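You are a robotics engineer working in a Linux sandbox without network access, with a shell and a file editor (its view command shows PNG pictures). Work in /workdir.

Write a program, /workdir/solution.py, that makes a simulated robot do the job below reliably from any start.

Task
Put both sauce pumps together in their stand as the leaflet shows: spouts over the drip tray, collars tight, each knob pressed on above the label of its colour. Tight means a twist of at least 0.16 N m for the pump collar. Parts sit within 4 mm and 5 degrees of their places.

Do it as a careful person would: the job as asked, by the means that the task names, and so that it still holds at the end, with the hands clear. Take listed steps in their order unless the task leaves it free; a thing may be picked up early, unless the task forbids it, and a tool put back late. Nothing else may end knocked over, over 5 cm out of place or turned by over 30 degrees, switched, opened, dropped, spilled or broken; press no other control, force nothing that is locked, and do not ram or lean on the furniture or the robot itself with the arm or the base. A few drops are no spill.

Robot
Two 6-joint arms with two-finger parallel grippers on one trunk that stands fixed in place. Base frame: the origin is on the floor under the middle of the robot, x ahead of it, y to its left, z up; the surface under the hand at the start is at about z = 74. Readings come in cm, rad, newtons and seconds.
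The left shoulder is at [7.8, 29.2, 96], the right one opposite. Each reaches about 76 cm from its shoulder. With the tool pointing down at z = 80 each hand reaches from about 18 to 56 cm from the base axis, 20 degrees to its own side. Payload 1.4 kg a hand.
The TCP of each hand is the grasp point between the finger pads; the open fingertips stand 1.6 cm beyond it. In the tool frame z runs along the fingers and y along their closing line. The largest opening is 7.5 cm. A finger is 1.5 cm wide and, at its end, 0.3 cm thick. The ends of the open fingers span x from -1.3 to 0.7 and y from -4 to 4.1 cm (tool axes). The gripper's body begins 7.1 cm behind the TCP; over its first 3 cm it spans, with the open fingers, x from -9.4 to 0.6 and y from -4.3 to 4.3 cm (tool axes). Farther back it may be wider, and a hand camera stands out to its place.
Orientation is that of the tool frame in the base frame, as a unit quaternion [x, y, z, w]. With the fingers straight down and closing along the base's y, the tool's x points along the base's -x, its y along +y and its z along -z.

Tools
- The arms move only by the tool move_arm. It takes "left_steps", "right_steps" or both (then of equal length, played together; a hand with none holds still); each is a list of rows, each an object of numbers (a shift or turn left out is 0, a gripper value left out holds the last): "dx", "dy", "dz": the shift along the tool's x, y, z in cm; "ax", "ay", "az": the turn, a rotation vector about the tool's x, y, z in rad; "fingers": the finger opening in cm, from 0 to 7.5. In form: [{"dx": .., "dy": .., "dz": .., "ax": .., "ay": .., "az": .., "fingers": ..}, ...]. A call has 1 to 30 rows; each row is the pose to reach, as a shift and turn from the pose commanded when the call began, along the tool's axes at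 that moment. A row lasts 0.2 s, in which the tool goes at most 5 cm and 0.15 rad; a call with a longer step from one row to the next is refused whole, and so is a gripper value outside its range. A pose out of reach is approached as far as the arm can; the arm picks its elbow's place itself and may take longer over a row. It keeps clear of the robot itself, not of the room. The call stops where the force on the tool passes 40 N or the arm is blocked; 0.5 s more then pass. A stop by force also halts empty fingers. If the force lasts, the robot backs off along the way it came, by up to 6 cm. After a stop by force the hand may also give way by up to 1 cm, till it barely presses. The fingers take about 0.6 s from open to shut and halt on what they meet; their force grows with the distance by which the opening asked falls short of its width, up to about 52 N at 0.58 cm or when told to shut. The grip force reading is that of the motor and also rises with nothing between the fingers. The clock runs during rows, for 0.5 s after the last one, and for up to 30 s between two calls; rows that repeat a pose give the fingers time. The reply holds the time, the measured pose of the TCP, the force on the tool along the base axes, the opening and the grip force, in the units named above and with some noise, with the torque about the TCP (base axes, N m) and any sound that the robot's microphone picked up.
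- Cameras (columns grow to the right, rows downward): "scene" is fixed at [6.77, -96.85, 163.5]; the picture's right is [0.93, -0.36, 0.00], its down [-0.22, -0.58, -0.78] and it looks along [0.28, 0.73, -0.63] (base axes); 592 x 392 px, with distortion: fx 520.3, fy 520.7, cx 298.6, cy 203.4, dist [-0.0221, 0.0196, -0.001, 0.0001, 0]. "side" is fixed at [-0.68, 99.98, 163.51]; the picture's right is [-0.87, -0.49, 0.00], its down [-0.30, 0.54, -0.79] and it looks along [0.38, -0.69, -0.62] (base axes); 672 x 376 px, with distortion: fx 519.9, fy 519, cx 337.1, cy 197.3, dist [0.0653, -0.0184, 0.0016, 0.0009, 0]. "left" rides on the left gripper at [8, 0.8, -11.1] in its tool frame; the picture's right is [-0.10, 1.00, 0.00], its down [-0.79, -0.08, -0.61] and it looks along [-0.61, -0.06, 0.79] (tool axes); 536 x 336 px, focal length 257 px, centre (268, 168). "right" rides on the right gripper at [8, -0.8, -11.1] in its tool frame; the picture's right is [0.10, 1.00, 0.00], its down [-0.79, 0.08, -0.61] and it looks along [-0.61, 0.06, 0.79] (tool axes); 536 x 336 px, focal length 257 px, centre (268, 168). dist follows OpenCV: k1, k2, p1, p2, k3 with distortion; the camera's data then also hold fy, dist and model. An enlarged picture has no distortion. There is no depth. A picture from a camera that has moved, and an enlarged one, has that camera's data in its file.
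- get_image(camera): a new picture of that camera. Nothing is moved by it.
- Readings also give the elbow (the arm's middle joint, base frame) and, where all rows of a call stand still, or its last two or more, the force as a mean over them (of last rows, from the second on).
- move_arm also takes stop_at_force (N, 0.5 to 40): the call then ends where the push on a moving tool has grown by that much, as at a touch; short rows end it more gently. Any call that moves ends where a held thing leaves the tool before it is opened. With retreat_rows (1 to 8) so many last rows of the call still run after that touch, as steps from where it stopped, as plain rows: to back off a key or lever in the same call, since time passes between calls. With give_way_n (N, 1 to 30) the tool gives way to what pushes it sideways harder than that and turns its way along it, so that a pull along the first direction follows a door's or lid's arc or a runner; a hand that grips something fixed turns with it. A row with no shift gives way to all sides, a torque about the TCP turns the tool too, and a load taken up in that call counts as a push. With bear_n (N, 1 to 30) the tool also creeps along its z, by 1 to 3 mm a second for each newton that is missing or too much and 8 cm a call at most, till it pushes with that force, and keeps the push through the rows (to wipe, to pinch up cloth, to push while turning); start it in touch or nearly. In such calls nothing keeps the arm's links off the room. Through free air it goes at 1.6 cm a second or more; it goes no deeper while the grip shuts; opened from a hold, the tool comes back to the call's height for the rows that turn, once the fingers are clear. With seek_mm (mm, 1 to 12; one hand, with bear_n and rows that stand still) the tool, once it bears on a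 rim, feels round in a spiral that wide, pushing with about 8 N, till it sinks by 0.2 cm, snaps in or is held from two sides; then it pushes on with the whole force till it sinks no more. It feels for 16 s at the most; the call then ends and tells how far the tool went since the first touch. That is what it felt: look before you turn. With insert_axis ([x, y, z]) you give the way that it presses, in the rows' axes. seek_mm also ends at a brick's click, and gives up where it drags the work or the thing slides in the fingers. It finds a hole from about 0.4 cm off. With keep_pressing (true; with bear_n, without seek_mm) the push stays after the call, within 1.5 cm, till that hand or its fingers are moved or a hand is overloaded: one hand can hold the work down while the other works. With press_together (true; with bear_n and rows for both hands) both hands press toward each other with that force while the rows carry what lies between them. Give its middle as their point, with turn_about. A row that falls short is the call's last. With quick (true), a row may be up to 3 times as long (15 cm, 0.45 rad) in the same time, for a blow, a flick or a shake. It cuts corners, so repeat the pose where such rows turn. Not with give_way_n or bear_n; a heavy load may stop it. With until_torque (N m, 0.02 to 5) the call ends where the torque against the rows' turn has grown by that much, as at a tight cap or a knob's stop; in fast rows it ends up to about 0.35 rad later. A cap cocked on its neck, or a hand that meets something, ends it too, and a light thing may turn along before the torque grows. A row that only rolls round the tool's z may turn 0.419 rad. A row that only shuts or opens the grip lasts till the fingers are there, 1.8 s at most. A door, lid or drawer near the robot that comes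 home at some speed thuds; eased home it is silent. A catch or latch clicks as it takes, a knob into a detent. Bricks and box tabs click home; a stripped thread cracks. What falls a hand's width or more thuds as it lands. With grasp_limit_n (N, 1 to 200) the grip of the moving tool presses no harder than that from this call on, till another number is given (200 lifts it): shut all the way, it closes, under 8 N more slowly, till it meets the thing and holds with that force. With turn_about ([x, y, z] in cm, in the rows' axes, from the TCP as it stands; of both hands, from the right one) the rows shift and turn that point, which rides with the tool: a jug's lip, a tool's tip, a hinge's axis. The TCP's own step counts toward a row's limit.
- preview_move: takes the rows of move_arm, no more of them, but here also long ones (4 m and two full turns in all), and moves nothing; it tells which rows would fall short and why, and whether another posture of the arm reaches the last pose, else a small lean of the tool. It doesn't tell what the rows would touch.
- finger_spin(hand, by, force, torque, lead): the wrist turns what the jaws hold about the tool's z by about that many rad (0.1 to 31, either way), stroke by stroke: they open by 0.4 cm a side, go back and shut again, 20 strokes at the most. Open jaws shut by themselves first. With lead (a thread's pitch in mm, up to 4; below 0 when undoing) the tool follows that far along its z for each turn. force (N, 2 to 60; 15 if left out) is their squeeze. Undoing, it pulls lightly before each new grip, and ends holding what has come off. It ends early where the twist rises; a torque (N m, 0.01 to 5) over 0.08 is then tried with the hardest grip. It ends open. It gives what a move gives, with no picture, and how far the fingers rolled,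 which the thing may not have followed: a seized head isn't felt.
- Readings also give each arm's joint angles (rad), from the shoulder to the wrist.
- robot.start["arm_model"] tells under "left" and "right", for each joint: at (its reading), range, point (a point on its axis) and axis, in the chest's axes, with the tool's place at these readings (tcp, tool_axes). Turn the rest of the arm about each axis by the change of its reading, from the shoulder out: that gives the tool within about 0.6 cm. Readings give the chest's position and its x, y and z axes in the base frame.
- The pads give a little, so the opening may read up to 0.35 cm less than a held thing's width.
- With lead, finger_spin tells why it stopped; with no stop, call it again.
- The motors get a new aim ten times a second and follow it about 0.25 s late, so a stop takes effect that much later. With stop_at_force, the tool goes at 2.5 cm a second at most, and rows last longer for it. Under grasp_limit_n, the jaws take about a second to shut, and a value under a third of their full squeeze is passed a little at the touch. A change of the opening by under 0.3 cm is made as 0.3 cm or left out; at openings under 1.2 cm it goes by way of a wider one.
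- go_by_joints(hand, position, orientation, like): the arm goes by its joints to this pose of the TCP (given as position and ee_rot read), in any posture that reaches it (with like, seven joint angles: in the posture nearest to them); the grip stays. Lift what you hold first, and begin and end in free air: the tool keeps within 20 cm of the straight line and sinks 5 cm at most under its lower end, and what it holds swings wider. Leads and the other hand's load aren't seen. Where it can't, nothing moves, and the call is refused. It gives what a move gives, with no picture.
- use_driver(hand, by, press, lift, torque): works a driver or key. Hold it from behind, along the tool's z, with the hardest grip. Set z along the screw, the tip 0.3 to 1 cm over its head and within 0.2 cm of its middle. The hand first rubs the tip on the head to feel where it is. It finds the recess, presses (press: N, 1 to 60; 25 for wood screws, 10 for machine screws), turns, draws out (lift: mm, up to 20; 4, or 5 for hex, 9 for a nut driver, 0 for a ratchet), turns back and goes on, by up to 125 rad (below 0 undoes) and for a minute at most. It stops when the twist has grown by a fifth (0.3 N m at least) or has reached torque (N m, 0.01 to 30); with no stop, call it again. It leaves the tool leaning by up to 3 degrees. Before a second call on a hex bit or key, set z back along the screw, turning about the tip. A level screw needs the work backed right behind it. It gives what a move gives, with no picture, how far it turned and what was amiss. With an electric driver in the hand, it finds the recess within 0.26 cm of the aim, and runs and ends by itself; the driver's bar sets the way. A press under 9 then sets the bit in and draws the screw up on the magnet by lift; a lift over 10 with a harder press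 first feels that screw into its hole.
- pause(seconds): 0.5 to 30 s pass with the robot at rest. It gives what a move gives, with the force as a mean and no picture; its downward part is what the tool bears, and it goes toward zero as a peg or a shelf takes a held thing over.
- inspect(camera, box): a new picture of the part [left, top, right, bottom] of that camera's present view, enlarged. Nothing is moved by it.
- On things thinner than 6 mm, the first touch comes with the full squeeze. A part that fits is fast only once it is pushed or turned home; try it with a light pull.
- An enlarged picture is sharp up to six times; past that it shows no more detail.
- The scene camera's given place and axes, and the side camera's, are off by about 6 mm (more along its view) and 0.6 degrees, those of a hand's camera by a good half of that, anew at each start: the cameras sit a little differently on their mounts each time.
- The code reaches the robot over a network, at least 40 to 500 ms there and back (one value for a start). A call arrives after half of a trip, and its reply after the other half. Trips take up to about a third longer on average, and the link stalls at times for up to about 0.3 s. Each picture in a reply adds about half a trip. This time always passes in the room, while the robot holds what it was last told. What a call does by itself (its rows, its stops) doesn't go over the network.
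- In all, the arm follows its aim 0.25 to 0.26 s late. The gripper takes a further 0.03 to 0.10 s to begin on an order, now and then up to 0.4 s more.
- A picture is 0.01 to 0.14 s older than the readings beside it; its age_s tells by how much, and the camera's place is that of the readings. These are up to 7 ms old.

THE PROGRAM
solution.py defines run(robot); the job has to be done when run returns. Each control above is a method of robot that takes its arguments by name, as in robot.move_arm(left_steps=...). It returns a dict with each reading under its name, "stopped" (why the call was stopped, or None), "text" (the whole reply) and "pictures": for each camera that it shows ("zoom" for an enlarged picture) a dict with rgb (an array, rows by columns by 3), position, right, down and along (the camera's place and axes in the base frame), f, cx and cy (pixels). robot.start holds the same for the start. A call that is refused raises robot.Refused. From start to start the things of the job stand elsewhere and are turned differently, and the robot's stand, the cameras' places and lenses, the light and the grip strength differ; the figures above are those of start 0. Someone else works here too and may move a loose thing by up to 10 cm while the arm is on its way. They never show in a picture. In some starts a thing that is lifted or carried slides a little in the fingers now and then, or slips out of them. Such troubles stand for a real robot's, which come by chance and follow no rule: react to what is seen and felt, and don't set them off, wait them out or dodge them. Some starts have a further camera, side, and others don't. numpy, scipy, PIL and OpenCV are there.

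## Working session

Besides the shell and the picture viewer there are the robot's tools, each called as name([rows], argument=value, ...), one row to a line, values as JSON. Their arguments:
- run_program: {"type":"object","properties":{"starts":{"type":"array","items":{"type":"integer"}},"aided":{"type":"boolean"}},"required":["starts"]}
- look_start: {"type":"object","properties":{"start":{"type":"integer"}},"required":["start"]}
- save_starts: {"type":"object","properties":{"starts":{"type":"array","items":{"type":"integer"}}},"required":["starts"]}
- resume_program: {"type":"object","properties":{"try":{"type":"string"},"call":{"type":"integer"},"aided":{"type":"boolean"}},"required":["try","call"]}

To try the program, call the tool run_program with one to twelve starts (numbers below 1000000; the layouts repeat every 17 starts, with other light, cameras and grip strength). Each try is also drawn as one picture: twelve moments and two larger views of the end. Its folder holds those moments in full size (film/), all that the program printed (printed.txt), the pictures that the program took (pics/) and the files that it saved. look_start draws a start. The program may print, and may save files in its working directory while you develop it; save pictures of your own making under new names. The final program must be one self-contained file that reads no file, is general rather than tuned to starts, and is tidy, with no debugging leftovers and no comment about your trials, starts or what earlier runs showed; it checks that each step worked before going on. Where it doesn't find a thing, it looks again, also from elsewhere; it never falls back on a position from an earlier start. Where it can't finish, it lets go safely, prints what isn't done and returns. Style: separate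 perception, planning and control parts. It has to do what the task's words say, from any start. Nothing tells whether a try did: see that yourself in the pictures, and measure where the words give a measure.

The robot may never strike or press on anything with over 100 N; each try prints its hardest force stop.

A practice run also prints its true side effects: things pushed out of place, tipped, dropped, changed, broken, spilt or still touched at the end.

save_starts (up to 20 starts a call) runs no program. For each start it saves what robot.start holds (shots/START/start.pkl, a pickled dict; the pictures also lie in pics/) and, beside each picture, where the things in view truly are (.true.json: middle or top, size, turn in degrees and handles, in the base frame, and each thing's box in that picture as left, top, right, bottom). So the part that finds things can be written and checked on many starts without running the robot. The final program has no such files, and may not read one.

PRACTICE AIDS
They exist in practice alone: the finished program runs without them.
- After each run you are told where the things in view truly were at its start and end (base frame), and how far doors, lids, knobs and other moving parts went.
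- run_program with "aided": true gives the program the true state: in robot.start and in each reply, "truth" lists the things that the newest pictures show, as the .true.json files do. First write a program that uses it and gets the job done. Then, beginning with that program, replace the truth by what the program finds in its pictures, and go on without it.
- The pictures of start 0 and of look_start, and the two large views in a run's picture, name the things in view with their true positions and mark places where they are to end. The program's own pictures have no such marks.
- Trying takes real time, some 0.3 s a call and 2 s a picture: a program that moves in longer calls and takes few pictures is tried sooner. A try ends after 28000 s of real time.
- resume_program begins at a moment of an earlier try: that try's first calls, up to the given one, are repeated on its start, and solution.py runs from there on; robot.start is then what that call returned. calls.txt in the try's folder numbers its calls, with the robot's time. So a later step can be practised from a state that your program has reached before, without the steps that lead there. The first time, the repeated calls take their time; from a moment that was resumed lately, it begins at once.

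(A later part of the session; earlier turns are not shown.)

```bash
cd /workdir; cat src/k_job.py
```

```text
from j_skills import *  # build:drop

# ---------------------------------------------------------------- the job


class Stuck(Trouble):
    """Another try would not help."""


class Job:
    """The leaflet's steps, each tried until it is seen to have worked."""

    KINDS = ("jar", "lid", "barrel", "plunger", "collar", "knob")
    TRIES = 10

    def __init__(self, robot):
        self.world = World(robot)
        self.worker = Worker(self.world)
        self.finder = self.worker.finder
        self.fitted, self.carry, self.failed = {}, None, []
        self.open_steps = ["the drip tray"] + [f"the {kind}s" for kind in self.KINDS]

    @property
    def stand(self):
        return self.world.of_kind("stand")[0]

    def loose(self, *kinds):
        return [thing for thing in self.world.of_kind(*kinds or SUPPORTS) if thing not in self.fitted.values()]

    def do(self):
        self.worker.explore()
        if "stand" in self.finder.missing() or not self.finder.labels_read():
            raise Trouble("the stand and its labels were not found")
        self.checkpoint("explored")  # build:drop
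        self.steps()

    def checkpoint(self, name):  # build:drop
        pass  # build:drop

    def steps(self):
        self.persist(self.clear_out)
        for kind in ("tray",) + self.KINDS:
            near = 1 if sum(thing.position[1] - self.stand.position[1] for thing in self.loose(kind)) > 0 else -1
            for side in (0,) if kind == "tray" else (-near, near):
                if (kind, side) not in self.fitted:
                    self.persist(self.fit, kind, side)
                    if kind == "collar":
                        self.checkpoint(f"placed{side}")  # build:drop
                        self.persist(self.tighten, side)
                    self.checkpoint(f"{kind}{side}")  # build:drop
            self.open_steps = [step for step in self.open_steps if kind not in step]
        for side in HANDS.values():
            self.persist(self.check, side)
        self.worker.park_all()

    def persist(self, step, *arguments):
        """Repeat a step until it reports success, putting things right in between."""
        reason, self.failed = "a step did not work", []
        for _ in range(self.TRIES):
            try:
                if step(*arguments):
                    return
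            except Stuck:
                raise
            except Trouble as trouble:
                reason = str(trouble)
                self.worker.log("TROUBLE", reason)  # build:drop
                self.recover(trouble)
        raise Trouble(reason)

    def recover(self, trouble):
        """Get the hands empty and clear, and note what has to be found again."""
        carry, self.carry = self.carry, None
        lost = trouble.thing if isinstance(trouble, Lost) else None
        if carry is not None and in_hand(carry.thing):
            lost = carry.thing
            if carry.holds():
                with contextlib.suppress(Trouble):
                    carry.put_aside()
        if lost is not None:
            self.finder.lose(lost, *[carry.socket.seat()] if carry is not None and lost is carry.thing else [])
        for arm in self.worker.arms.values():
            arm.withdraw()

    def find_all(self, *kinds):
        """Search for whatever has strayed, and for missing things of these kinds."""
        for _ in range(2):
            self.worker.search(lambda: not self.finder.strays and not set(kinds) & set(self.finder.missing()))
        for stray in self.finder.strays:
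            raise Stuck(f"a {stray.kind} has got lost")

    def clear_out(self):
        """Bring out a thing that the pumps would shut in; returns whether no more can be done about those."""
        self.find_all()
        for thing in self.loose("lid", "barrel", "collar", "knob"):
            action = len(self.failed) < 3 and gets_shut_in(self.world, thing) and self.plan(thing)
            if action:
                action()
                return False
        return True

    def choose(self, kind, side, seat):
        """The loose thing for this side: a knob by its colour, else one that is there already, or lies that way."""
        self.find_all(kind)
        things = self.loose(kind)
        if kind == "knob":
            match = lambda thing, side: thing.colour @ unit(self.finder.labels[side])
            things = [thing for thing in things if match(thing, side) > match(thing, -side)]
        if not things:
            raise Stuck(f"a {kind} was not found")
        return max(things, key=lambda thing: side * thing.position[1] + 200 * (gap(thing.T, seat)[0] < 3))

    def move(self, thing, transfer):
        self.worker.log("MOVE", thing, transfer)  # build:drop
        self.carry = Carry(self.worker, thing, transfer)
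        try:
            self.carry.run()
        except Trouble as trouble:
            self.failed += [] if isinstance(trouble, (Lost, Moved)) else [transfer]
            raise

    def plan(self, thing, sockets=None, waiting=()):
        """The next action towards getting the thing into one of the sockets or, with none, out of the way; or None.

        It is to move what is in the way, or the thing itself, or to draw it nearer, or to move a neighbour that hinders.
        """
        world, others = self.world, [other for other in self.loose() if other is not thing and other not in waiting]
        set_aside = lambda other: self.plan(other, None, [thing, *waiting]) if len(waiting) < 2 else None
        routes = functools.partial(best_route, world, thing, sockets) if sockets else functools.partial(way_aside, world, thing)
        for other in others if sockets else ():
            if stands_under(other, sockets[0]):
                return set_aside(other)
        for transfer in routes(failed=self.failed):
            return functools.partial(self.move, thing, transfer)
        pull = best_pull(world, thing)
        if pull is not None:
            return functools.partial(self.worker.draw_nearer, thing, pull)
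        nearness = lambda other: min(gap(other.T, T)[0] for T in [thing.T] + [socket.seat() for socket in sockets or ()])
        near = [other for other in sorted(others, key=nearness)[:4] if nearness(other) < 25]
        helps = lambda without: routes(without) or best_pull(world, thing, without)
        if not near or not helps(near):
            return None
        return next(filter(None, map(set_aside, [other for other in near if helps([other])] or near)), None)

    def is_home(self, thing, socket):
        if thing.kind == "knob":
            return socket.support in self.worker.snapped and gap(thing.T, socket.seat())[0] < 1
        return socket.holds(thing)

    def fit(self, kind, side):
        """Bring a thing of this kind a step nearer to its place; returns whether it is there."""
        support = self.fitted.get((SUPPORTS[kind], side), self.stand)
        sockets = sockets_for(kind, side, support)
        thing = self.choose(kind, side, sockets[0].seat())
        is_home = lambda: thing in self.world.things and any(self.is_home(thing, socket) for socket in sockets)
        if not is_home():
            action = self.plan(thing, sockets) or self.worker.look_again(self.loose()) or self.plan(thing, sockets)
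            if action is None:
                raise Stuck(f"no way was found to bring a {kind} to its place")
            action()
        if is_home():
            thing.hand_to(support, np.zeros(6))
            self.fitted[kind, side] = thing
        return (kind, side) in self.fitted

    def screwing(self, side):
        axis = lambda: apply(self.stand.T, (NECK_X, side * BAY_Y, 0))
        return Screwing(self.worker, self.fitted["collar", side], self.fitted["lid", side], axis)

    def tighten(self, side):
        self.screwing(side).tighten()
        return True

    def check(self, side):
        """Look at a finished pump, and straighten it if the last push has shifted it."""
        self.worker.park_all()
        parts = [self.fitted[kind, side] for kind in self.KINDS]
        self.worker.review(self.world.views(around(self.stand.T, 9, 3, 17)), parts + [self.stand])
        screwing = self.screwing(side)
        self.worker.log("CHECK", side, np.array(screwing.astray()), [(inverse(self.stand.T) @ p.T)[:3, 3] for p in parts])  # build:drop
        if not screwing.is_straight():
            screwing.approach()
            screwing.straighten()
        return True

    def give_up(self, trouble):
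        try:
            self.recover(trouble)
            self.worker.park_all()
        except Trouble as further:
            print(f"The hands could not be drawn back: {further}.")
        print(f"Stopped: {trouble}. Not done: {', '.join(self.open_steps) or 'the last check'}.")


def run(robot):
    job = Job(robot)
    try:
        job.do()
    except Trouble as trouble:
        job.give_up(trouble)
    else:
        print("Both pumps are put together.")
```

```bash
cd /workdir; cat src/g_search.py
```

```text
from f_world import *  # build:drop

# ---------------------------------------------------------------- perception: finding things

STOCK = {"stand": 1, "rack": 1, "jar": 2, "tray": 1, "lid": 2, "knob": 2, "collar": 2, "barrel": 2, "plunger": 2}
WIDE = ("jar", "lid", "tray", "rack")


def chroma(rgb):
    logs = np.log(rgb + 8)
    return logs[..., ::2] - logs[..., 1:2]


def ring(radius, z, x=0.0, n=6):
    return [(x + radius * math.cos(a), radius * math.sin(a), z) for a in np.arange(n) * 2 * math.pi / n]


def lattice(xs, ys, z):
    return [(x, y, z) for x in xs for y in ys]


SPOTS = {
    "stand": {"light": lattice((0, -5, 5), (0, -5.3, 5.3, -9.5, 9.5), 5.5) + lattice((-11,), (-8, 0, 8), 1.1)},
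    "rack": {"grey": lattice((0, -1.9, 1.9), (0, -5.5, 5.5, -10.4, 10.4), 3.3)},
    "jar": {"light": lattice((0, -5, 5), (0, -4, 4), 7.9) + lattice((-4.6, 4.6), (-3.6, 3.6), 2)},
    "tray": {"dark": lattice((0, -2, 2), (0, -4.4, 4.4, -8.8, 8.8), 1.5)},
    "lid": {"dark": lattice((0, -5, 5), (0, -4, 4), 1.05), "light": [(-5.5, 0, 5.0), (-7.5, 0, 5.15)]},
    "knob": {"vivid": [(0, 0, 3)] + ring(1.3, 2.6)},
    "collar": {"grey": [(0, 0, 1.5)] + ring(1.7, 2.6) + ring(1.7, 0.6)},
    "barrel": {"dark": [(0, 0, 10.1)], "light": ring(1.4, 10.1, n=8)},
    "plunger": {"light": [(0, 0, z) for z in (9, 5, 7, 11, 13)]},
}
FALLEN_SPOTS = {**SPOTS, "barrel": {"other": [(0, 0, z) for z in (5, 1, 3, 7, 9.5)]}}


class Pattern:
    """How a thing in one rest pose shows from anywhere above: some edges, and some spots of known tone."""

    def __init__(self, kind, rest):
        shape = SHAPES[kind]
        self.kind, self.rest = kind, rest
        points, tangents = (np.vstack(part) for part in zip(*shape.creases))
        eyes = apply(inverse(rest), ring(120, 200, n=5))
        shown = np.flatnonzero(sum(~shape.hides(eye, points) for eye in eyes) >= 4)
        shown = shown[::1 + len(shown) // (90 if shape.period else 40)]
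        edges = [(points[k], tangents[k], 0) for k in shown]
        for solid in shape.solids if shape.period == 0 else ():
            for s in (np.arange(0.5, solid.z1 - solid.z0, 1.0) if "s" in solid.lines else ()):
                edges += [((0, 0, solid.z0 + s), UP, side * solid.low[4]) for side in (-1, 1)]
        points, tangents, self.offsets = (np.array(part, float) for part in zip(*edges))
        self.points, self.tangents = apply(rest, points), tangents @ rest[:3, :3].T
        self.spots = {tone: apply(rest, points) for tone, points in (FALLEN_SPOTS if tilt_of(rest) else SPOTS)[kind].items()}
        cloud = apply(rest, shape.surface(1.0))
        low, high = np.percentile(cloud[:, :2], 2, axis=0) - 1.3, np.percentile(cloud[:, :2], 98, axis=0) + 1.3
        around = section_ring(rect(low[0], high[0], low[1], high[1], 2.0), 0.2 * max(high - low))
        self.around = np.column_stack([around, np.full(len(around), 0.6 * cloud[:, 2].max())])[::1 + len(around) // 16]
        period = shape.period if abs(rest[2, 2]) > 0.99 else 2 * math.pi
        extent = np.hypot(*self.points[:, :2].T).max()
        self.step = 0.6 if period else 0.35
        self.yaws = np.linspace(0, period, 1 + int(period * extent / 0.9), endpoint=False)


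class Sight:
    """A picture from a known place, with the tone of each pixel."""

    def __init__(self, world, camera, picture):
        self.world, self.camera, self.picture = world, camera, picture
        self.arms = [Body(hand.shape, hand.T) for hand in world.hands.values()] + [hand.links() for hand in world.hands.values()]
        self.colour, light = chroma(picture.smooth), picture.smooth.mean(2)
        cells = world.ground.table_samples()
        u, v = self.pixels(cells[self.shown(cells, self.arms + world.things)]).T
        self.tones = None
        if len(u) > 40:
            samples = self.colour[v, u]
            crowd = (np.linalg.norm(samples[:, None] - samples[::5], axis=2) < 0.12).sum(1)
            usual = samples[np.argmax(crowd * np.minimum(np.linalg.norm(samples, axis=1), 0.35) ** 2)]
            ramp = lambda value, low, high: np.clip((value - low) / (high - low), 0, 1)
            table = ramp(np.linalg.norm(self.colour - usual, axis=2), *np.array([0.55, 0.35]) * max(np.linalg.norm(usual), 0.2))
            light = light / np.average(light[v, u], weights=table[v, u] + 1e-6)
            vivid = ramp(np.linalg.norm(self.colour, axis=2), 0.45, 0.8)
            self.tones = {"table": table, "other": 1 - table, "vivid": (1 - table) * vivid,
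                          "grey": (1 - table) * ramp(light, 1.7, 1.3) * (1 - vivid),
                          "dark": (1 - 0.7 * table) * ramp(light, 1.15, 0.85) * (1 - vivid * (1 - table)),
                          "light": (1 - table) * ramp(light, 0.7, 1.2) * (1 - vivid)}
            solid = cv2.erode((table > 0.5).astype(np.uint8), np.ones((7, 7)))
            self.hull = cv2.dilate(cv2.fillConvexPoly(solid, cv2.convexHull(cv2.findNonZero(solid)), 1), np.ones((25, 25)))

    def pixels(self, points):
        pixels = np.rint(self.picture.pixels(apply(inverse(self.camera.T), points)))
        return np.clip(pixels, 0, self.picture.size - 1).astype(int)

    def shown(self, points, blockers):
        local = apply(inverse(self.camera.T), points)
        shown = self.picture.inside(self.picture.pixels(local)) & (local[:, 2] > 2)
        for body in blockers:
            into = inverse(body.T)
            shown[shown] = ~body.shape.hides(apply(into, self.camera.position), apply(into, points[shown]))
        return shown

    def tone_at(self, tone, local):
        pixels = self.picture.pixels(local).astype(np.float32)
        return cv2.remap(self.tones[tone], pixels[..., 0], pixels[..., 1], cv2.INTER_NEAREST)

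    def scores(self, pattern, places, yaw):
        """How well the pattern fits at each of the places, by its tones and then by its edges."""
        turn = self.camera.T[:3, :3].T @ rot((0, 0, yaw))
        origins = apply(inverse(self.camera.T), places).astype(np.float32)[:, None]
        tones = [self.tone_at(tone, origins + (spots @ turn.T).astype(np.float32)).mean(1) for tone, spots in pattern.spots.items()]
        tone = np.average(tones, axis=0, weights=[len(spots) for spots in pattern.spots.values()])
        bare = self.tone_at("table", origins + (pattern.around @ turn.T).astype(np.float32)).mean(1)
        scores, likely = np.zeros(len(places)), np.argsort(-tone - 0.6 * bare)[:max(150, 6000 // len(pattern.yaws))]
        likely = likely[tone[likely] > 0.4]
        local, t = origins[likely] + pattern.points @ turn.T, pattern.tangents @ turn.T
        along = t[:, :2] - local[..., :2] * t[:, 2:] / local[..., 2:]
        normals = unit(along[..., ::-1] * [-1, 1])
        pixels = self.picture.pixels(local) + normals * (self.picture.f * pattern.offsets / local[..., 2])[..., None]
        if len(likely):
            spread = 2 if self.picture.f / np.median(local[..., 2]) < 11 else 4
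            scores[likely] = self.picture.edge_score(pixels, normals, spread).mean(1) + 0.3 * tone[likely] + 0.15 * bare[likely]
        return scores

    def candidates(self, pattern, places, most):
        """The likeliest poses of a thing at some of these places, with their scores."""
        u, v = self.pixels(places).T
        places = places[self.hull[v, u] > 0]
        tone, spots = next(iter(pattern.spots.items()))
        middles = places + [0, 0, spots[0][2]]
        u, v = self.pixels(middles).T
        likely = cv2.dilate(self.tones[tone], np.ones((5, 5)))[v, u] > 0.4
        places = places[likely][self.shown(middles[likely], self.arms)][:30000]
        if not len(places):
            return []
        scores = np.array([self.scores(pattern, places, yaw) for yaw in pattern.yaws])
        found = []
        for _ in range(6 * most):
            j, k = np.unravel_index(scores.argmax(), scores.shape)
            if len(found) == most or scores[j, k] < 0.4:
                break
            T = flat_pose(*places[k], pattern.yaws[j]) @ pattern.rest
            if not self.world.is_taken(SHAPES[pattern.kind], T):
                found.append((float(scores[j, k]), T))
            scores[:, np.linalg.norm(places - places[k], axis=1) < (3 if len(pattern.yaws) > 1 else 1.5)] = 0
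        return found

    def shows_table_at(self, points):
        u, v = self.pixels(points[self.shown(points, [])]).T
        return self.tones is not None and self.tones["table"][v, u].sum() > 0.7 * len(points)

    def colour_of(self, frame, points, blockers=()):
        """The summed chroma of the vivid ones among these points of frame."""
        points = apply(frame, points)
        u, v = self.pixels(points[self.shown(points, blockers)]).T
        return self.tones["vivid"][v, u] @ self.colour[v, u]


@functools.lru_cache(maxsize=None)
def patterns_of(kind):
    """The pattern of a thing that stands upright, then those of one that has fallen."""
    return [Pattern(kind, rest) for rest in [pose((0, 0, RACK_FLOOR if kind == "plunger" else 0)), *FALLEN.get(kind, ())]]


class Ground:
    """The table in cells: where it is bare, and how high unknown things on it may be."""

    CELL, CORNER, CELLS = 0.5, np.array([5.0, -80.0]), np.array([200, 320])
    LEVELS = np.array([0, 1.5, 3, 4.5, 6, 8, 11, 15, 20, 28])

    def __init__(self):
        index = np.indices(self.CELLS).reshape(2, -1).T
        self.points = np.column_stack([self.CORNER + (index + 0.5) * self.CELL, np.full(len(index), TABLE)])
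        self.ceiling, self.covered = np.full(len(index), self.LEVELS[-1]), []
        self.bare, self.heights = np.zeros(self.CELLS, bool), np.zeros(self.CELLS, np.float32)

    def table_samples(self):
        """Points at which the bare table has been seen or, at first, is to be expected."""
        seen = self.points[self.ceiling == 0]
        if len(seen) < 3000:
            return np.array(lattice(np.arange(32, 72, 1.5), np.arange(-40, 41, 1.5), TABLE))
        return seen[::1 + len(seen) // 2000]

    def places(self, step, on=(), reach=0.5):
        """Where a thing may rest: on the table, or on top of those of these things that are within its reach."""
        places = np.stack(np.meshgrid(np.arange(18, 92, step), np.arange(-62, 62, step), [TABLE]), -1).reshape(-1, 3)
        cells = lambda points: tuple(np.clip(((points[:, :2] - self.CORNER) / self.CELL).astype(int), 0, self.CELLS - 1).T)
        tops = np.full(self.CELLS, TABLE)
        for thing in on:
            points = apply(thing.T, thing.shape.surface(0.4))
            np.maximum.at(tops, cells(points), points[:, 2])
        places[:, 2] = cv2.dilate(tops, np.ones((1 + 2 * int(reach / self.CELL),) * 2))[cells(places)]
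        return places[places[:, 2] > TABLE + 0.8] if on else places

    def carve(self, sight):
        """Where the table shows, the line of sight to it is free."""
        eye, table = sight.camera.position, cv2.erode(sight.tones["table"], np.ones((3, 3)))
        for level in self.LEVELS[:-1]:
            index = np.flatnonzero((self.ceiling > level) & (unit(eye - self.points - level * UP)[:, 2] > 0.42))
            index = index[sight.shown(self.points[index] + level * UP, [] if level else sight.arms)]
            u, v = sight.pixels(self.points[index] + level * UP).T
            self.ceiling[index[table[v, u] > 0.6]] = level
            if level == 0:
                self.covered.append((eye, index[sight.tones["table"][v, u] < 0.3]))

    def explain(self, things):
        """What covers the table and is none of these things is an obstacle."""
        grid = lambda flags: flags.reshape(self.CELLS).astype(np.uint8)
        kernel = lambda n: cv2.getStructuringElement(cv2.MORPH_ELLIPSE, (n, n))
        bare = cv2.morphologyEx(grid(self.ceiling == 0), cv2.MORPH_OPEN, kernel(5))
        top = cv2.fillConvexPoly(bare.copy(), cv2.convexHull(cv2.findNonZero(bare)), 1).ravel() > 0
        strange = np.zeros(len(self.points), bool)
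        for k, (eye, index) in enumerate(self.covered):
            index, hidden = index[top[index] & (self.ceiling[index] > 0)], np.zeros(len(self.points), bool)
            for thing in things:
                into = inverse(thing.T)
                hidden[index] |= thing.shape.hides(apply(into, eye), apply(into, self.points[index]))
            index = index[cv2.dilate(grid(hidden), kernel(7)).ravel()[index] == 0]
            self.covered[k], strange[index] = (eye, index), True
        strange = cv2.morphologyEx(grid(strange), cv2.MORPH_OPEN, kernel(5))
        self.heights = (strange * (TABLE + self.ceiling.reshape(self.CELLS))).astype(np.float32)
        self.bare = cv2.morphologyEx(grid(top) & (strange == 0), cv2.MORPH_OPEN, kernel(5)) > 0


class Finder:
    """Searches pictures for the things that the world still lacks, and reads the labels."""

    def __init__(self, world):
        self.world, self.labels = world, {1: np.zeros(2), -1: np.zeros(2)}
        self.strays, self.merits, world.ground = {}, {}, Ground()

    def missing(self):
        return [kind for kind, count in STOCK.items() if len(self.world.of_kind(kind)) < count]

    def unseen(self):
        """The kinds of which a thing has never been found."""
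        known = [thing.kind for thing in (*self.world.things, *self.strays)]
        return [kind for kind, count in STOCK.items() if known.count(kind) < count]

    def labels_read(self):
        return min(map(np.linalg.norm, self.labels.values())) > 8 and unit(self.labels[1]) @ unit(self.labels[-1]) < 0.85

    def sight(self, camera, points=None):
        box = camera.frame(points)
        if box is None:
            return None
        picture = self.world.picture(camera, box)
        if self.world.things:
            self.world.fit({camera: picture}, self.world.things)
        sight = Sight(self.world, camera, picture)
        return sight if sight.tones else None

    def survey(self, camera, points=None):
        sight = self.sight(camera, points)
        if sight is None:
            return
        for stray in list(self.strays):
            self.trace(sight, stray)
        for kind in self.unseen():
            pattern = patterns_of(kind)[0]
            for score, T in sight.candidates(pattern, self.world.ground.places(pattern.step), STOCK[kind] + 1):
                if score > 0.64 and kind in self.unseen():
                    self.confirm(sight, kind, T, score)
        self.read_labels(sight)
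        self.world.ground.carve(sight)

    def confirm(self, sight, kind, T, score):
        """Try an upright candidate on an enlarged picture, and keep it if it holds."""
        world, camera, shape = self.world, sight.camera, SHAPES[kind]
        if world.is_taken(shape, T):
            return
        saved = world.belief.save()
        thing = world.add(kind, shifted(T, world.floor_at(T[:3, 3]) * UP), [3, 3, 0.02, 0.002, 0.002, 0.08 * bool(shape.period)])
        rough, fine = world.fit({camera: sight.picture}, [thing], 5.0).get(thing, 0), 0
        if rough > 0.5 and not world.is_taken(shape, thing.T, thing):
            views = world.views(thing.points(), [camera])
            fine = world.fit(views, [thing], 8.0).get(thing, 0) * min(1.0, world.share_in_sight(thing, views) / 0.4)
        self.verdict(kind, thing, score, rough, fine)  # build:drop
        if fine > 0.6:
            thing.colour = unit(sight.colour_of(thing.T, SPOTS["knob"]["vivid"])) if kind == "knob" else None
            self.keep_better(thing, fine)
        else:
            world.remove(thing, saved)

    def keep_better(self, thing, merit):
        """Of two wide things that were found at one place, only one can be true."""
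        self.merits[thing] = merit
        for other in self.world.of_kind(*WIDE) if thing.kind in WIDE else ():
            if other is not thing and gap(other.T, thing.T)[0] < 4.5:
                return self.world.remove(min(thing, other, key=lambda found: self.merits.get(found, 1)))

    def lose(self, thing, *guesses):
        """Forget where a thing is, but for some guesses; from now on it is looked for in any pose."""
        self.strays[thing] = [*guesses, thing.T]
        self.world.remove(thing)

    def stray_poses(self, sight, stray):
        """Where the picture suggests that a stray thing is, best first."""
        ground, last = self.world.ground, self.strays[stray][-1][:3, 3]
        reach, found = 0.8 * np.abs(stray.shape.surface(1.0)[:, 1]).max(), []
        for pattern in patterns_of(stray.kind):
            layers = [ground.places(pattern.step)] + [ground.places(pattern.step, self.world.things, r) for r in (0.5, reach)]
            found += sight.candidates(pattern, layers[0], 2) + sight.candidates(pattern, np.vstack(layers[1:]), 2)
        ranked = [(score - 0.003 * np.linalg.norm((T[:3, 3] - last)[:2]), T) for score, T in found]
        return [(score, T) for score, T in sorted(ranked, key=lambda pair: -pair[0])[:5] if score > 0.5]

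    def trace(self, sight, stray):
        """Try the likely poses of a stray thing from all cameras, and keep the best if it holds."""
        world, shape = self.world, stray.shape
        guesses, self.strays[stray] = self.strays[stray][:-1], self.strays[stray][-1:]
        poses = [(1.0, T) for T in guesses] + self.stray_poses(sight, stray)
        saved, pictures, best = world.belief.save(), [], (0.62, None, None)
        for score, T in poses:
            thing = world.add(stray.kind, T, [0.02, 0.02, 0.02, 0.002, 0.002, 0.002])
            views = next((views for at, views in pictures if gap(at, T)[0] < 0.3 * shape.radius + 1), None)
            if views is None:
                views = world.views(np.vstack([thing.points() + shift for shift in (-1.5, 1.5)]))
                pictures.append((T, views))
            loosen = lambda scale: thing.jolt(pose(apply(T, shape.middle)), [0.5 + 0.1 * scale] * 2 + [0.2 * scale - 0.15]
                                              + [0.03 * scale - 0.025] * 2 + [0.1])
            support = world.refit(views, [thing], loosen, 0.75).get(thing, 0)
            merit = support * min(1.0, world.share_in_sight(thing, views) / (0.5 if score < 1 else 0.1))
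            merit *= thing.points()[:, 2].min() > TABLE - 0.6 and not world.is_taken(shape, thing.T, thing)
            self.verdict(stray.kind, thing, score, support, merit)  # build:drop
            best = max(best, (merit, thing.T, views), key=lambda option: option[0])
            world.remove(thing, saved)
        if best[1] is not None:
            thing = world.add(stray.kind, best[1], [0.3, 0.3, 0.15, 0.02, 0.02, 0.02])
            world.fit(best[2], [thing], 4.0)
            thing.colour = stray.colour
            del self.strays[stray]

    def verdict(self, *what):  # build:drop
        pass  # build:drop

    def read_labels(self, sight):
        for stand in self.world.of_kind("stand"):
            for side in self.labels:
                heights = np.linspace(*LABEL_Z, 6)[1:-1]
                spots = [(STAND_FRONT - 0.1, side * BAY_Y + y, z) for y in np.linspace(-3.5, 3.5, 12) for z in heights]
                self.labels[side] += sight.colour_of(stand.T, spots, self.world.things + sight.arms)
```

```bash
cd /workdir; cat src/c_parts.py src/f_world.py
```

```text
from b_shapes import *  # build:drop

# ---------------------------------------------------------------- the pump set and the hand, as models

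TABLE = 74.0
PLATFORM_FRONT, PLATFORM_TOP = 16.2, 85.5
BAY_Y, LEDGE_X, STAND_FLOOR, STAND_FRONT = 5.3, -9.02, 0.42, -6.15
STAND_PLAN = rect(-12.32, 6.15, -10.43, 10.43)
NECK_X, NECK_TOP = 1.2, 2.71
LABEL_Z = (3.0, 5.18)
RACK_HOLES, RACK_FLOOR = (-8.25, -2.75, 2.75, 8.25), 0.4


def polyline(*points):
    points = np.array(points, float)
    return [straight_line(a, b) for a, b in zip(points, points[1:])]


def stand_shape():
    x, y, top, rim, low, high = -STAND_FRONT, 10.43, 5.58, 1.16, *LABEL_Z
    marks = section_lines(centred(2 * x, 2 * y), top)
    marks += polyline((-x, y, rim), (-12.32, y, rim), (-12.32, -y, rim), (-x, -y, rim))
    marks += polyline((-x, 9.75, rim), (-11.88, 9.75, rim), (-11.88, -9.75, rim), (-x, -9.75, rim))
    marks += polyline((-x, -9.75, STAND_FLOOR), (-x, 9.75, STAND_FLOOR))
    solids = [Solid(rect(-12.32, x, -y, y), 0, STAND_FLOOR, lines=""),
              Solid(rect(-12.32, -x, -y, y), STAND_FLOOR, rim, hole=rect(-11.88, -x, -9.75, 9.75), lines="")]
    for side in (1, -1):
        near, far = side * (BAY_Y - 4), side * (BAY_Y + 4)
        marks += polyline(*[(-x - 0.02, *p) for p in ((near, low), (far, low), (far, high), (near, high), (near, low))])
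        marks += polyline((-x, side * y, rim), (-x, side * y, top)) + polyline((x, side * y, rim), (x, side * y, top))
        bay = rect(-5.67, 5.67, side * BAY_Y - 4.67, side * BAY_Y + 4.67)
        solids.append(Solid(rect(-x, x, *sorted((0, side * y))), STAND_FLOOR, top, hole=bay, lines="T"))
    return Shape(solids, marks)


def lid_shape():
    spout = [(-3.4, 0, 1.09), (-3.4, 0, 4.1), (-4.2, 0, 4.78), (-7.9, 0, 5.05), (-8.77, 0, 4.1), (-8.89, 0, 3.31)]
    return Shape([Solid(centred(11.38, 9.38), 0.73, 1.09, hole=disc(1.35, NECK_X), lines="bt"),
                  Solid(centred(10.2, 8.2), 0, 0.73, hole=centred(9.6, 7.6), lines=""),
                  Solid(disc(1.77, NECK_X), 1.09, NECK_TOP, hole=disc(1.35, NECK_X), lines="btsT")]
                 + [rod(a, b, 0.49, "" if k % 2 else "s") for k, (a, b) in enumerate(zip(spout, spout[1:]))])


def tray_shape():
    ribs = [Solid(rect(-2.38, 2.38, 2.5 * k - 0.19, 2.5 * k + 0.19), 0.2, 1.48, lines="t") for k in range(-3, 4)]
    return Shape([Solid(centred(5.24, 18.92, 0.6), 0.2, 1.78, hole=centred(4.76, 18.44, 0.35), lines="btsT"),
                  Solid(centred(4.9, 18.6, 0.6), 0, 0.2, lines="")] + ribs, period=math.pi)


def rack_shape():
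    cells = [Solid(rect(-2.39, 2.39, y - 2.75, y + 2.75), 0, 3.39, hole=disc(1.41 if k % 2 else 1.07, 0, y), lines="T")
             for k, y in enumerate(RACK_HOLES)]
    return Shape(cells, Solid(centred(4.78, 22), 0, 3.39).creases())


SHAPES = {
    "stand": stand_shape(),
    "rack": rack_shape(),
    "tray": tray_shape(),
    "lid": lid_shape(),
    "jar": Shape([Solid(centred(10.48, 8.52, 0.55), 0.2, 7.98, centred(11, 9, 0.76), centred(10.44, 8.44, 0.55), "btsT"),
                  Solid(centred(10.2, 8.2, 0.55), 0, 0.3, lines="")], period=math.pi),
    "barrel": Shape([Solid(disc(1.0), 0, 0.4, disc(1.3), lines=""),
                     Solid(disc(1.3), 0.4, 8.78, hole=disc(0.97), lines="bs"),
                     Solid(disc(1.69), 8.78, 9.94, hole=disc(0.97), lines="bsT"),
                     Solid(disc(1.69), 9.94, 10.13, disc(1.61), disc(1.19), "tT")], period=0),
    "plunger": Shape([Solid(disc(0.94), 0, 3.41),
                      Solid(disc(0.51), 3.41, 13.28, lines="ts"),
                      Solid(disc(0.51), 13.28, 13.4, disc(0.38), lines="")], period=0),
    "collar": Shape([Solid(disc(2.3), 0.05, 2.33, hole=disc(1.85), lines="bs"),
                     Solid(disc(2.3), 2.33, 2.77, disc(2.1), disc(0.58), "btT")], period=0),
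    "knob": Shape([Solid(disc(1.11), 0, 1.6, lines="bs"),
                   Solid(disc(1.9), 1.6, 2.61),
                   Solid(disc(1.9), 2.61, 3.01, disc(1.5), lines="ts")], period=0),
}


def on_side(low, high, middle):
    """The pose of a round thing that lies on two of its rims, each given by radius and height."""
    tilt = math.atan2(high[1] - low[1], high[0] - low[0])
    return pose((-middle * math.sin(tilt), 0, low[0] * math.sin(tilt) - low[1] * math.cos(tilt)), rot((0, tilt, 0)))


def on_head(height):
    return pose(height * UP, rot((0, math.pi, 0)))


FALLEN = {"barrel": [on_side((1.3, 0.4), (1.69, 8.78), 5.0)],
          "plunger": [on_side((0.94, 3.41), (0.51, 13.28), 6.7)],
          "collar": [on_side((2.3, 0), (2.3, 2.33), 1.4), on_head(2.77)],
          "knob": [on_side((1.11, 0), (1.9, 1.6), 2.0), on_side((1.9, 1.6), (1.9, 2.61), 2.0), on_head(3.01)]}


def finger_solids(opening, grown=0.0):
    solids = []
    for side in (1, -1):
        across = lambda inner, outer: sorted((side * (opening / 2 + inner - grown), side * (opening / 2 + outer + grown)))
        tip, knee, root = rect(-0.9, 0.45, *across(0, 0.21)), rect(-3.07, 0.6, *across(0, 0.63)), rect(-6, 0.6, *across(0.25, 2.3))
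        for section in (tip, knee, root):
            section[2] += grown
        solids += [Solid(knee, -1.43, 1.6 + grown, tip, lines=""), Solid(root, -5.3, -1.43, knee, lines=""),
                   Solid(rect(-9.4, 0.6 + grown, *across(0.25, 2.4)), -7.2, -5.3, root, lines="")]
    return solids


@functools.lru_cache(maxsize=None)
def fingertips():
    return Shape(finger_solids(0.0)[::3])


def finger_edges(opening):
    """The fingers' silhouette as their own camera sees it when they are wide open."""
    marks = []
    for side in (1, -1):
        at = lambda x, y, z: (x, side * (opening / 2 + y), z)
        marks += polyline(at(0.45, 0.21, 1.5), at(0.6, 0.626, -1.435), at(0.6, 2.063, -4.77))
        marks += polyline(at(0.4, 0, 1.6), at(-0.906, 0, 1.6), at(-3.07, 0, -1.435), at(-5.9, 0.236, -4.77))
    return Shape([PALM], marks)


PALM = Solid(rect(-9.4, 0.7, -4.8, 4.8), -10.5, -7.0, lines="")
MOTOR = Solid(disc(3.8, -4.4), -19.5, -10.5, lines="")
LENS = np.array([8.0, 0.0, -11.1])


def hand_shape(opening, side, grown=0.0):
    """Fingers, body and camera in the tool frame; side is 1 for the left hand and -1 for the right."""
    lens = LENS + [0, 0.8 * side, 0]
    camera = [rod(lens + [1.4, 0, -1.8], lens + [-0.2, 0, 0.3], 1.5, ""), rod((-1, 0, -12.3), lens + [0, 0, -1], 0.6, "")]
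    return Shape(finger_solids(opening, grown) + [PALM, MOTOR] + ([] if grown else camera))
from c_parts import *  # build:drop
from e_belief import *  # build:drop

# ---------------------------------------------------------------- perception: the world

HANDS = {"left": 1, "right": -1}
OPEN = 7.5


class Hand:
    """Where a hand truly is, from its readings and the arm's hidden errors.

    The errors are: the place of the base, and for each joint an offset, a sag under load, a gain and some play.
    """

    PLAY = np.array([0.001, 0.0013, 0.0013, 0.001, 0.001, 0.001])
    SIGMAS = np.concatenate([[0.9, 0.6, 0.2, 0.006, 0.01, 0.005], [0.008, 0.008, 0.008, 0.04, 0.035, 0.055],
                             [0, 0.0007, 0.0007, 0.01, 0.01, 0.01], [0.003] * 6, PLAY])

    def __init__(self, belief, name, start):
        self.belief, self.name, self.side = belief, name, HANDS[name]
        self.kinematics = Kinematics(start["arm_model"][name], start["chest position"], start["chest axes"])
        self.value, self.q, self.opening = np.zeros(30), None, OPEN
        belief.add(self, self.SIGMAS)
        self.read(start)

    def read(self, reply):
        q = np.array(reply[self.name + "_joint angles"], float)[Kinematics.MOVING]
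        if self.q is not None:
            kept = np.concatenate([np.ones(24), np.exp(-np.abs(q - self.q) / 0.03)])
            self.value = self.value * kept
            self.belief.redefine(self, self.belief.spread_over(self, np.diag(kept)), self.SIGMAS * np.sqrt(1.00001 - kept ** 2))
        self.q, self.opening, self.known = q, float(reply[self.name + "_opening"]), None
        self.nominal = self.kinematics.forward(q)
        self.rounding = pose(self.nominal[:3, :3].T @ (reply[self.name + "_position"] - self.nominal[:3, 3]))
        self.terms = self.error_terms(q)

    def error_terms(self, q):
        return np.array([np.ones(6), self.kinematics.load(q), q - self.kinematics.at, np.ones(6)])

    def base(self):
        at = pose(self.kinematics.base)
        return nudged(at, self.value[:6]) @ inverse(at)

    def true_joints(self, q, terms):
        return q + (self.value[6:].reshape(4, 6) * terms).sum(0)

    def pose_at(self, q):
        return self.base() @ self.kinematics.forward(self.true_joints(q, self.error_terms(q)))

    def joints_for(self, T):
        """The readings at which the hand truly has this pose; None if it is too far."""
        true = self.kinematics.inverse(inverse(self.base()) @ T)
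        return None if true is None else 2 * true - self.true_joints(true, self.error_terms(true))

    def rough_joints(self, T):
        """As joints_for, but quicker, for planning."""
        true = self.kinematics.inverse(inverse(self.base()) @ T)
        return None if true is None else true - self.value[6:12]

    def solved(self):
        if self.known is None or not np.array_equal(self.known[0], self.value):
            q, base = self.true_joints(self.q, self.terms), self.base()
            points, axes, T = self.kinematics.joints_in_space(q)
            points, axes = apply(base, points), axes @ base[:3, :3].T
            self.known = self.value.copy(), base @ T @ self.rounding, np.vstack([cross(points, axes).T, axes.T]), points
        return self.known[1:]

    @property
    def T(self):
        return self.solved()[0]

    @property
    def shape(self):
        return hand_shape(round(self.opening, 1), self.side, 0.12)

    def nudge(self, change):
        self.value = self.value + change

    def twist(self):
        joints = self.solved()[1]
        return self.belief.spread_over(self, np.hstack([twist_about(self.kinematics.base)] + [joints * t for t in self.terms]))

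    def links(self, q=None):
        """The arm, roughly, in the base frame: as it is, or as it would be at the readings q."""
        T, _, p = self.solved() if q is None else self.kinematics.joints_in_space(q)[::-1]
        wrist, lens = apply(T, self.kinematics.wrist_in_tool), apply(T, LENS + [0.6, 0.8 * self.side, -1.6])
        return Body(Shape([rod(p[0], p[1] + UP, 5, ""), rod(p[1], p[2], 4.5, ""), rod(p[2] + 3 * UP, p[3], 5, ""),
                           rod(p[3], wrist, 4.2, ""), rod(wrist, 2.2 * p[4] - 1.2 * wrist, 3.6, ""),
                           rod(lens, lens + UP, 1.2, "")]), np.eye(4))


class Body:
    def __init__(self, shape, T):
        self.shape, self.T = shape, T


class Thing(Placed):
    def __init__(self, belief, kind, T, sigmas):
        super().__init__(belief, T, sigmas)
        self.kind, self.shape, self.colour = kind, SHAPES[kind], None

    def points(self):
        return apply(self.T, self.shape.surface(2.0))

    def shows_yaw(self):
        return self.shape.period > 0 or abs(self.T[2, 2]) < 0.99


class Camera(Placed):
    def __init__(self, belief, name, data, hand=None):
        picture = Picture(data)
        self.name, self.f, self.centre, self.size = name, picture.f, picture.centre, picture.size
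        if hand is None:
            super().__init__(belief, picture.stated, [0.7] * 3 + [0.009] * 3)
        else:
            self.mount = inverse(hand.nominal @ hand.rounding) @ picture.stated
            super().__init__(belief, self.mount, [0.2] * 3 + [0.005] * 3, hand)
            self.jolt(self.T, [0.15, 0.15, 0.5, 0, 0, 0])

    def frame(self, points=None, most=6.0):
        """The box of the picture that holds these points, or None if they are out of view."""
        if points is None:
            return [0.0, 0.0, *map(float, self.size)]
        local = apply(inverse(self.T), points)
        local = local[local[:, 2] > 2]
        pixels = self.centre + 0.5 + self.f * local[:, :2] / local[:, 2:]
        if np.all((pixels > 0) & (pixels < self.size), axis=1).sum() < 0.25 * len(points):
            return None
        low, high = np.maximum(pixels.min(0), 0), np.minimum(pixels.max(0), self.size)
        half = self.size / 2 * np.clip((1.1 * (high - low) / self.size).max(), 1 / most, 1)
        middle = np.clip((low + high) / 2, half, self.size - half)
        return [float(v) for v in np.clip(np.concatenate([middle - half, middle + half]), 0, np.tile(self.size, 2))]


class World:
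    """All that is known of the scene, kept up to date by fitting it to pictures."""

    def __init__(self, robot):
        self.robot, self.belief = robot, Belief()
        self.hands = {name: Hand(self.belief, name, robot.start) for name in HANDS}
        self.cameras = {name: Camera(self.belief, name, data, self.hands.get(name))
                        for name, data in robot.start["pictures"].items()}
        self.things, self.ground = [], None

    def read(self, reply):
        for hand in self.hands.values():
            hand.read(reply)

    def add(self, kind, T, sigmas):
        self.things.append(Thing(self.belief, kind, T, sigmas))
        return self.things[-1]

    def remove(self, thing, saved=None):
        """Forget a thing; with saved, go back to the belief from before it was added."""
        self.things.remove(thing)
        self.belief.drop(thing)
        if saved is not None:
            self.belief.restore(saved)

    def floor_at(self, point):
        """How high above the table a loose thing stands at this point."""
        inside = [section_distance(STAND_PLAN, apply(inverse(stand.T), point)[:2]) < 0 for stand in self.of_kind("stand")]
        return STAND_FLOOR if any(inside) else 0.0

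    def of_kind(self, *kinds):
        return [thing for thing in self.things if thing.kind in kinds]

    def is_taken(self, shape, T, besides=None):
        """Whether a thing at T would be inside one that is known."""
        points = apply(T, shape.surface(1.5))
        near = [t for t in self.things if t is not besides and np.linalg.norm(t.position - T[:3, 3]) < 2 * (t.shape.radius + shape.radius)]
        return any(t.shape is shape and np.linalg.norm(t.position - T[:3, 3]) < 2
                   or np.mean(t.shape.distance(apply(inverse(t.T), points)) < -0.05) > 0.12 for t in near)

    def blockers(self):
        return self.things + list(self.hands.values()) + [hand.links() for hand in self.hands.values()]

    def share_in_sight(self, thing, views):
        """How much of the thing's outline the best of these views has clear of other things."""
        blockers = [(body.shape, body.T) for body in self.blockers() if body is not thing]
        outlines = [Outline(picture, camera.T, thing.shape, thing.T, blockers) for camera, picture in views.items()]
        return max((len(outline) / max(outline.unblocked, 1) for outline in outlines), default=0)

    def picture(self, camera, box):
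        picture = Picture(self.robot.inspect(camera=camera.name, box=box)["pictures"]["zoom"])
        hand = camera.carrier
        if hand is not None:
            hand.rounding, hand.known = inverse(hand.nominal) @ picture.stated @ inverse(camera.mount), None
        return picture

    def views(self, points, cameras=None):
        """Close pictures of these points, from each camera that has them in view."""
        boxes = {camera: camera.frame(points) for camera in cameras or self.cameras.values()}
        return {camera: self.picture(camera, box) for camera, box in boxes.items() if box is not None}

    def align(self, views, things, widest=200.0):
        alignment = Alignment(self.belief, views, things, self.blockers()).run(widest)
        good = alignment.score > 0.3 and alignment.surprise < 6 + len(views)
        self.note(alignment, good)  # build:drop
        if good:
            alignment.accept()
        else:
            alignment.reject()
            alignment.score, alignment.support = 0.0, dict.fromkeys(alignment.support, 0.0)
        return alignment

    def fit(self, views, things, widest=200.0):
        """Fit the belief to the views; returns, for each thing in sight, how well its edges were met."""
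        return self.align(views, things, widest).support

    def refit(self, views, things, loosen, enough=0.68):
        """Fit things that may have moved; loosen(scale) widens the belief by so many times what is usual.

        A wider guess doubts the arms too, and counts only where it explains the views clearly better.
        """
        before, outcomes = self.belief.save(), []
        for k, scale in enumerate((1, 3, 8)):
            self.belief.restore(before)
            loosen(scale)
            for hand in self.hands.values():
                self.belief.loosen(hand, (scale - 1) * np.concatenate([0.02 * Hand.SIGMAS[:24], 0.5 * Hand.PLAY]))
            alignment = self.align(views, things)
            outcomes.append((alignment.score - 0.05 * k, self.belief.save(), alignment.support))
            if min(alignment.support.values(), default=1) > enough:
                break
        _, after, support = max(outcomes, key=lambda outcome: outcome[0])
        self.belief.restore(after)
        return support

    def note(self, alignment, good):  # build:drop
        pass  # build:drop

    def find_fingers(self, hand):
        """Fit the hand's camera to its own open fingers."""
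        views = self.views(apply(hand.T, [(0, y, z) for y in (-6, 6) for z in (-3.5, 3.5)]), [self.cameras[hand.name]])
        alignment = Alignment(self.belief, views, [Rider(finger_edges(hand.opening), hand)], []).run()
        self.note(alignment, alignment.score > 0.6)  # build:drop
        if alignment.score > 0.6:
            alignment.accept()
        else:
            alignment.reject()


class Rider:
    """A shape that is fixed to a hand."""

    def __init__(self, shape, hand):
        self.shape, self.hand, self.twist = shape, hand, hand.twist

    @property
    def T(self):
        return self.hand.T
```

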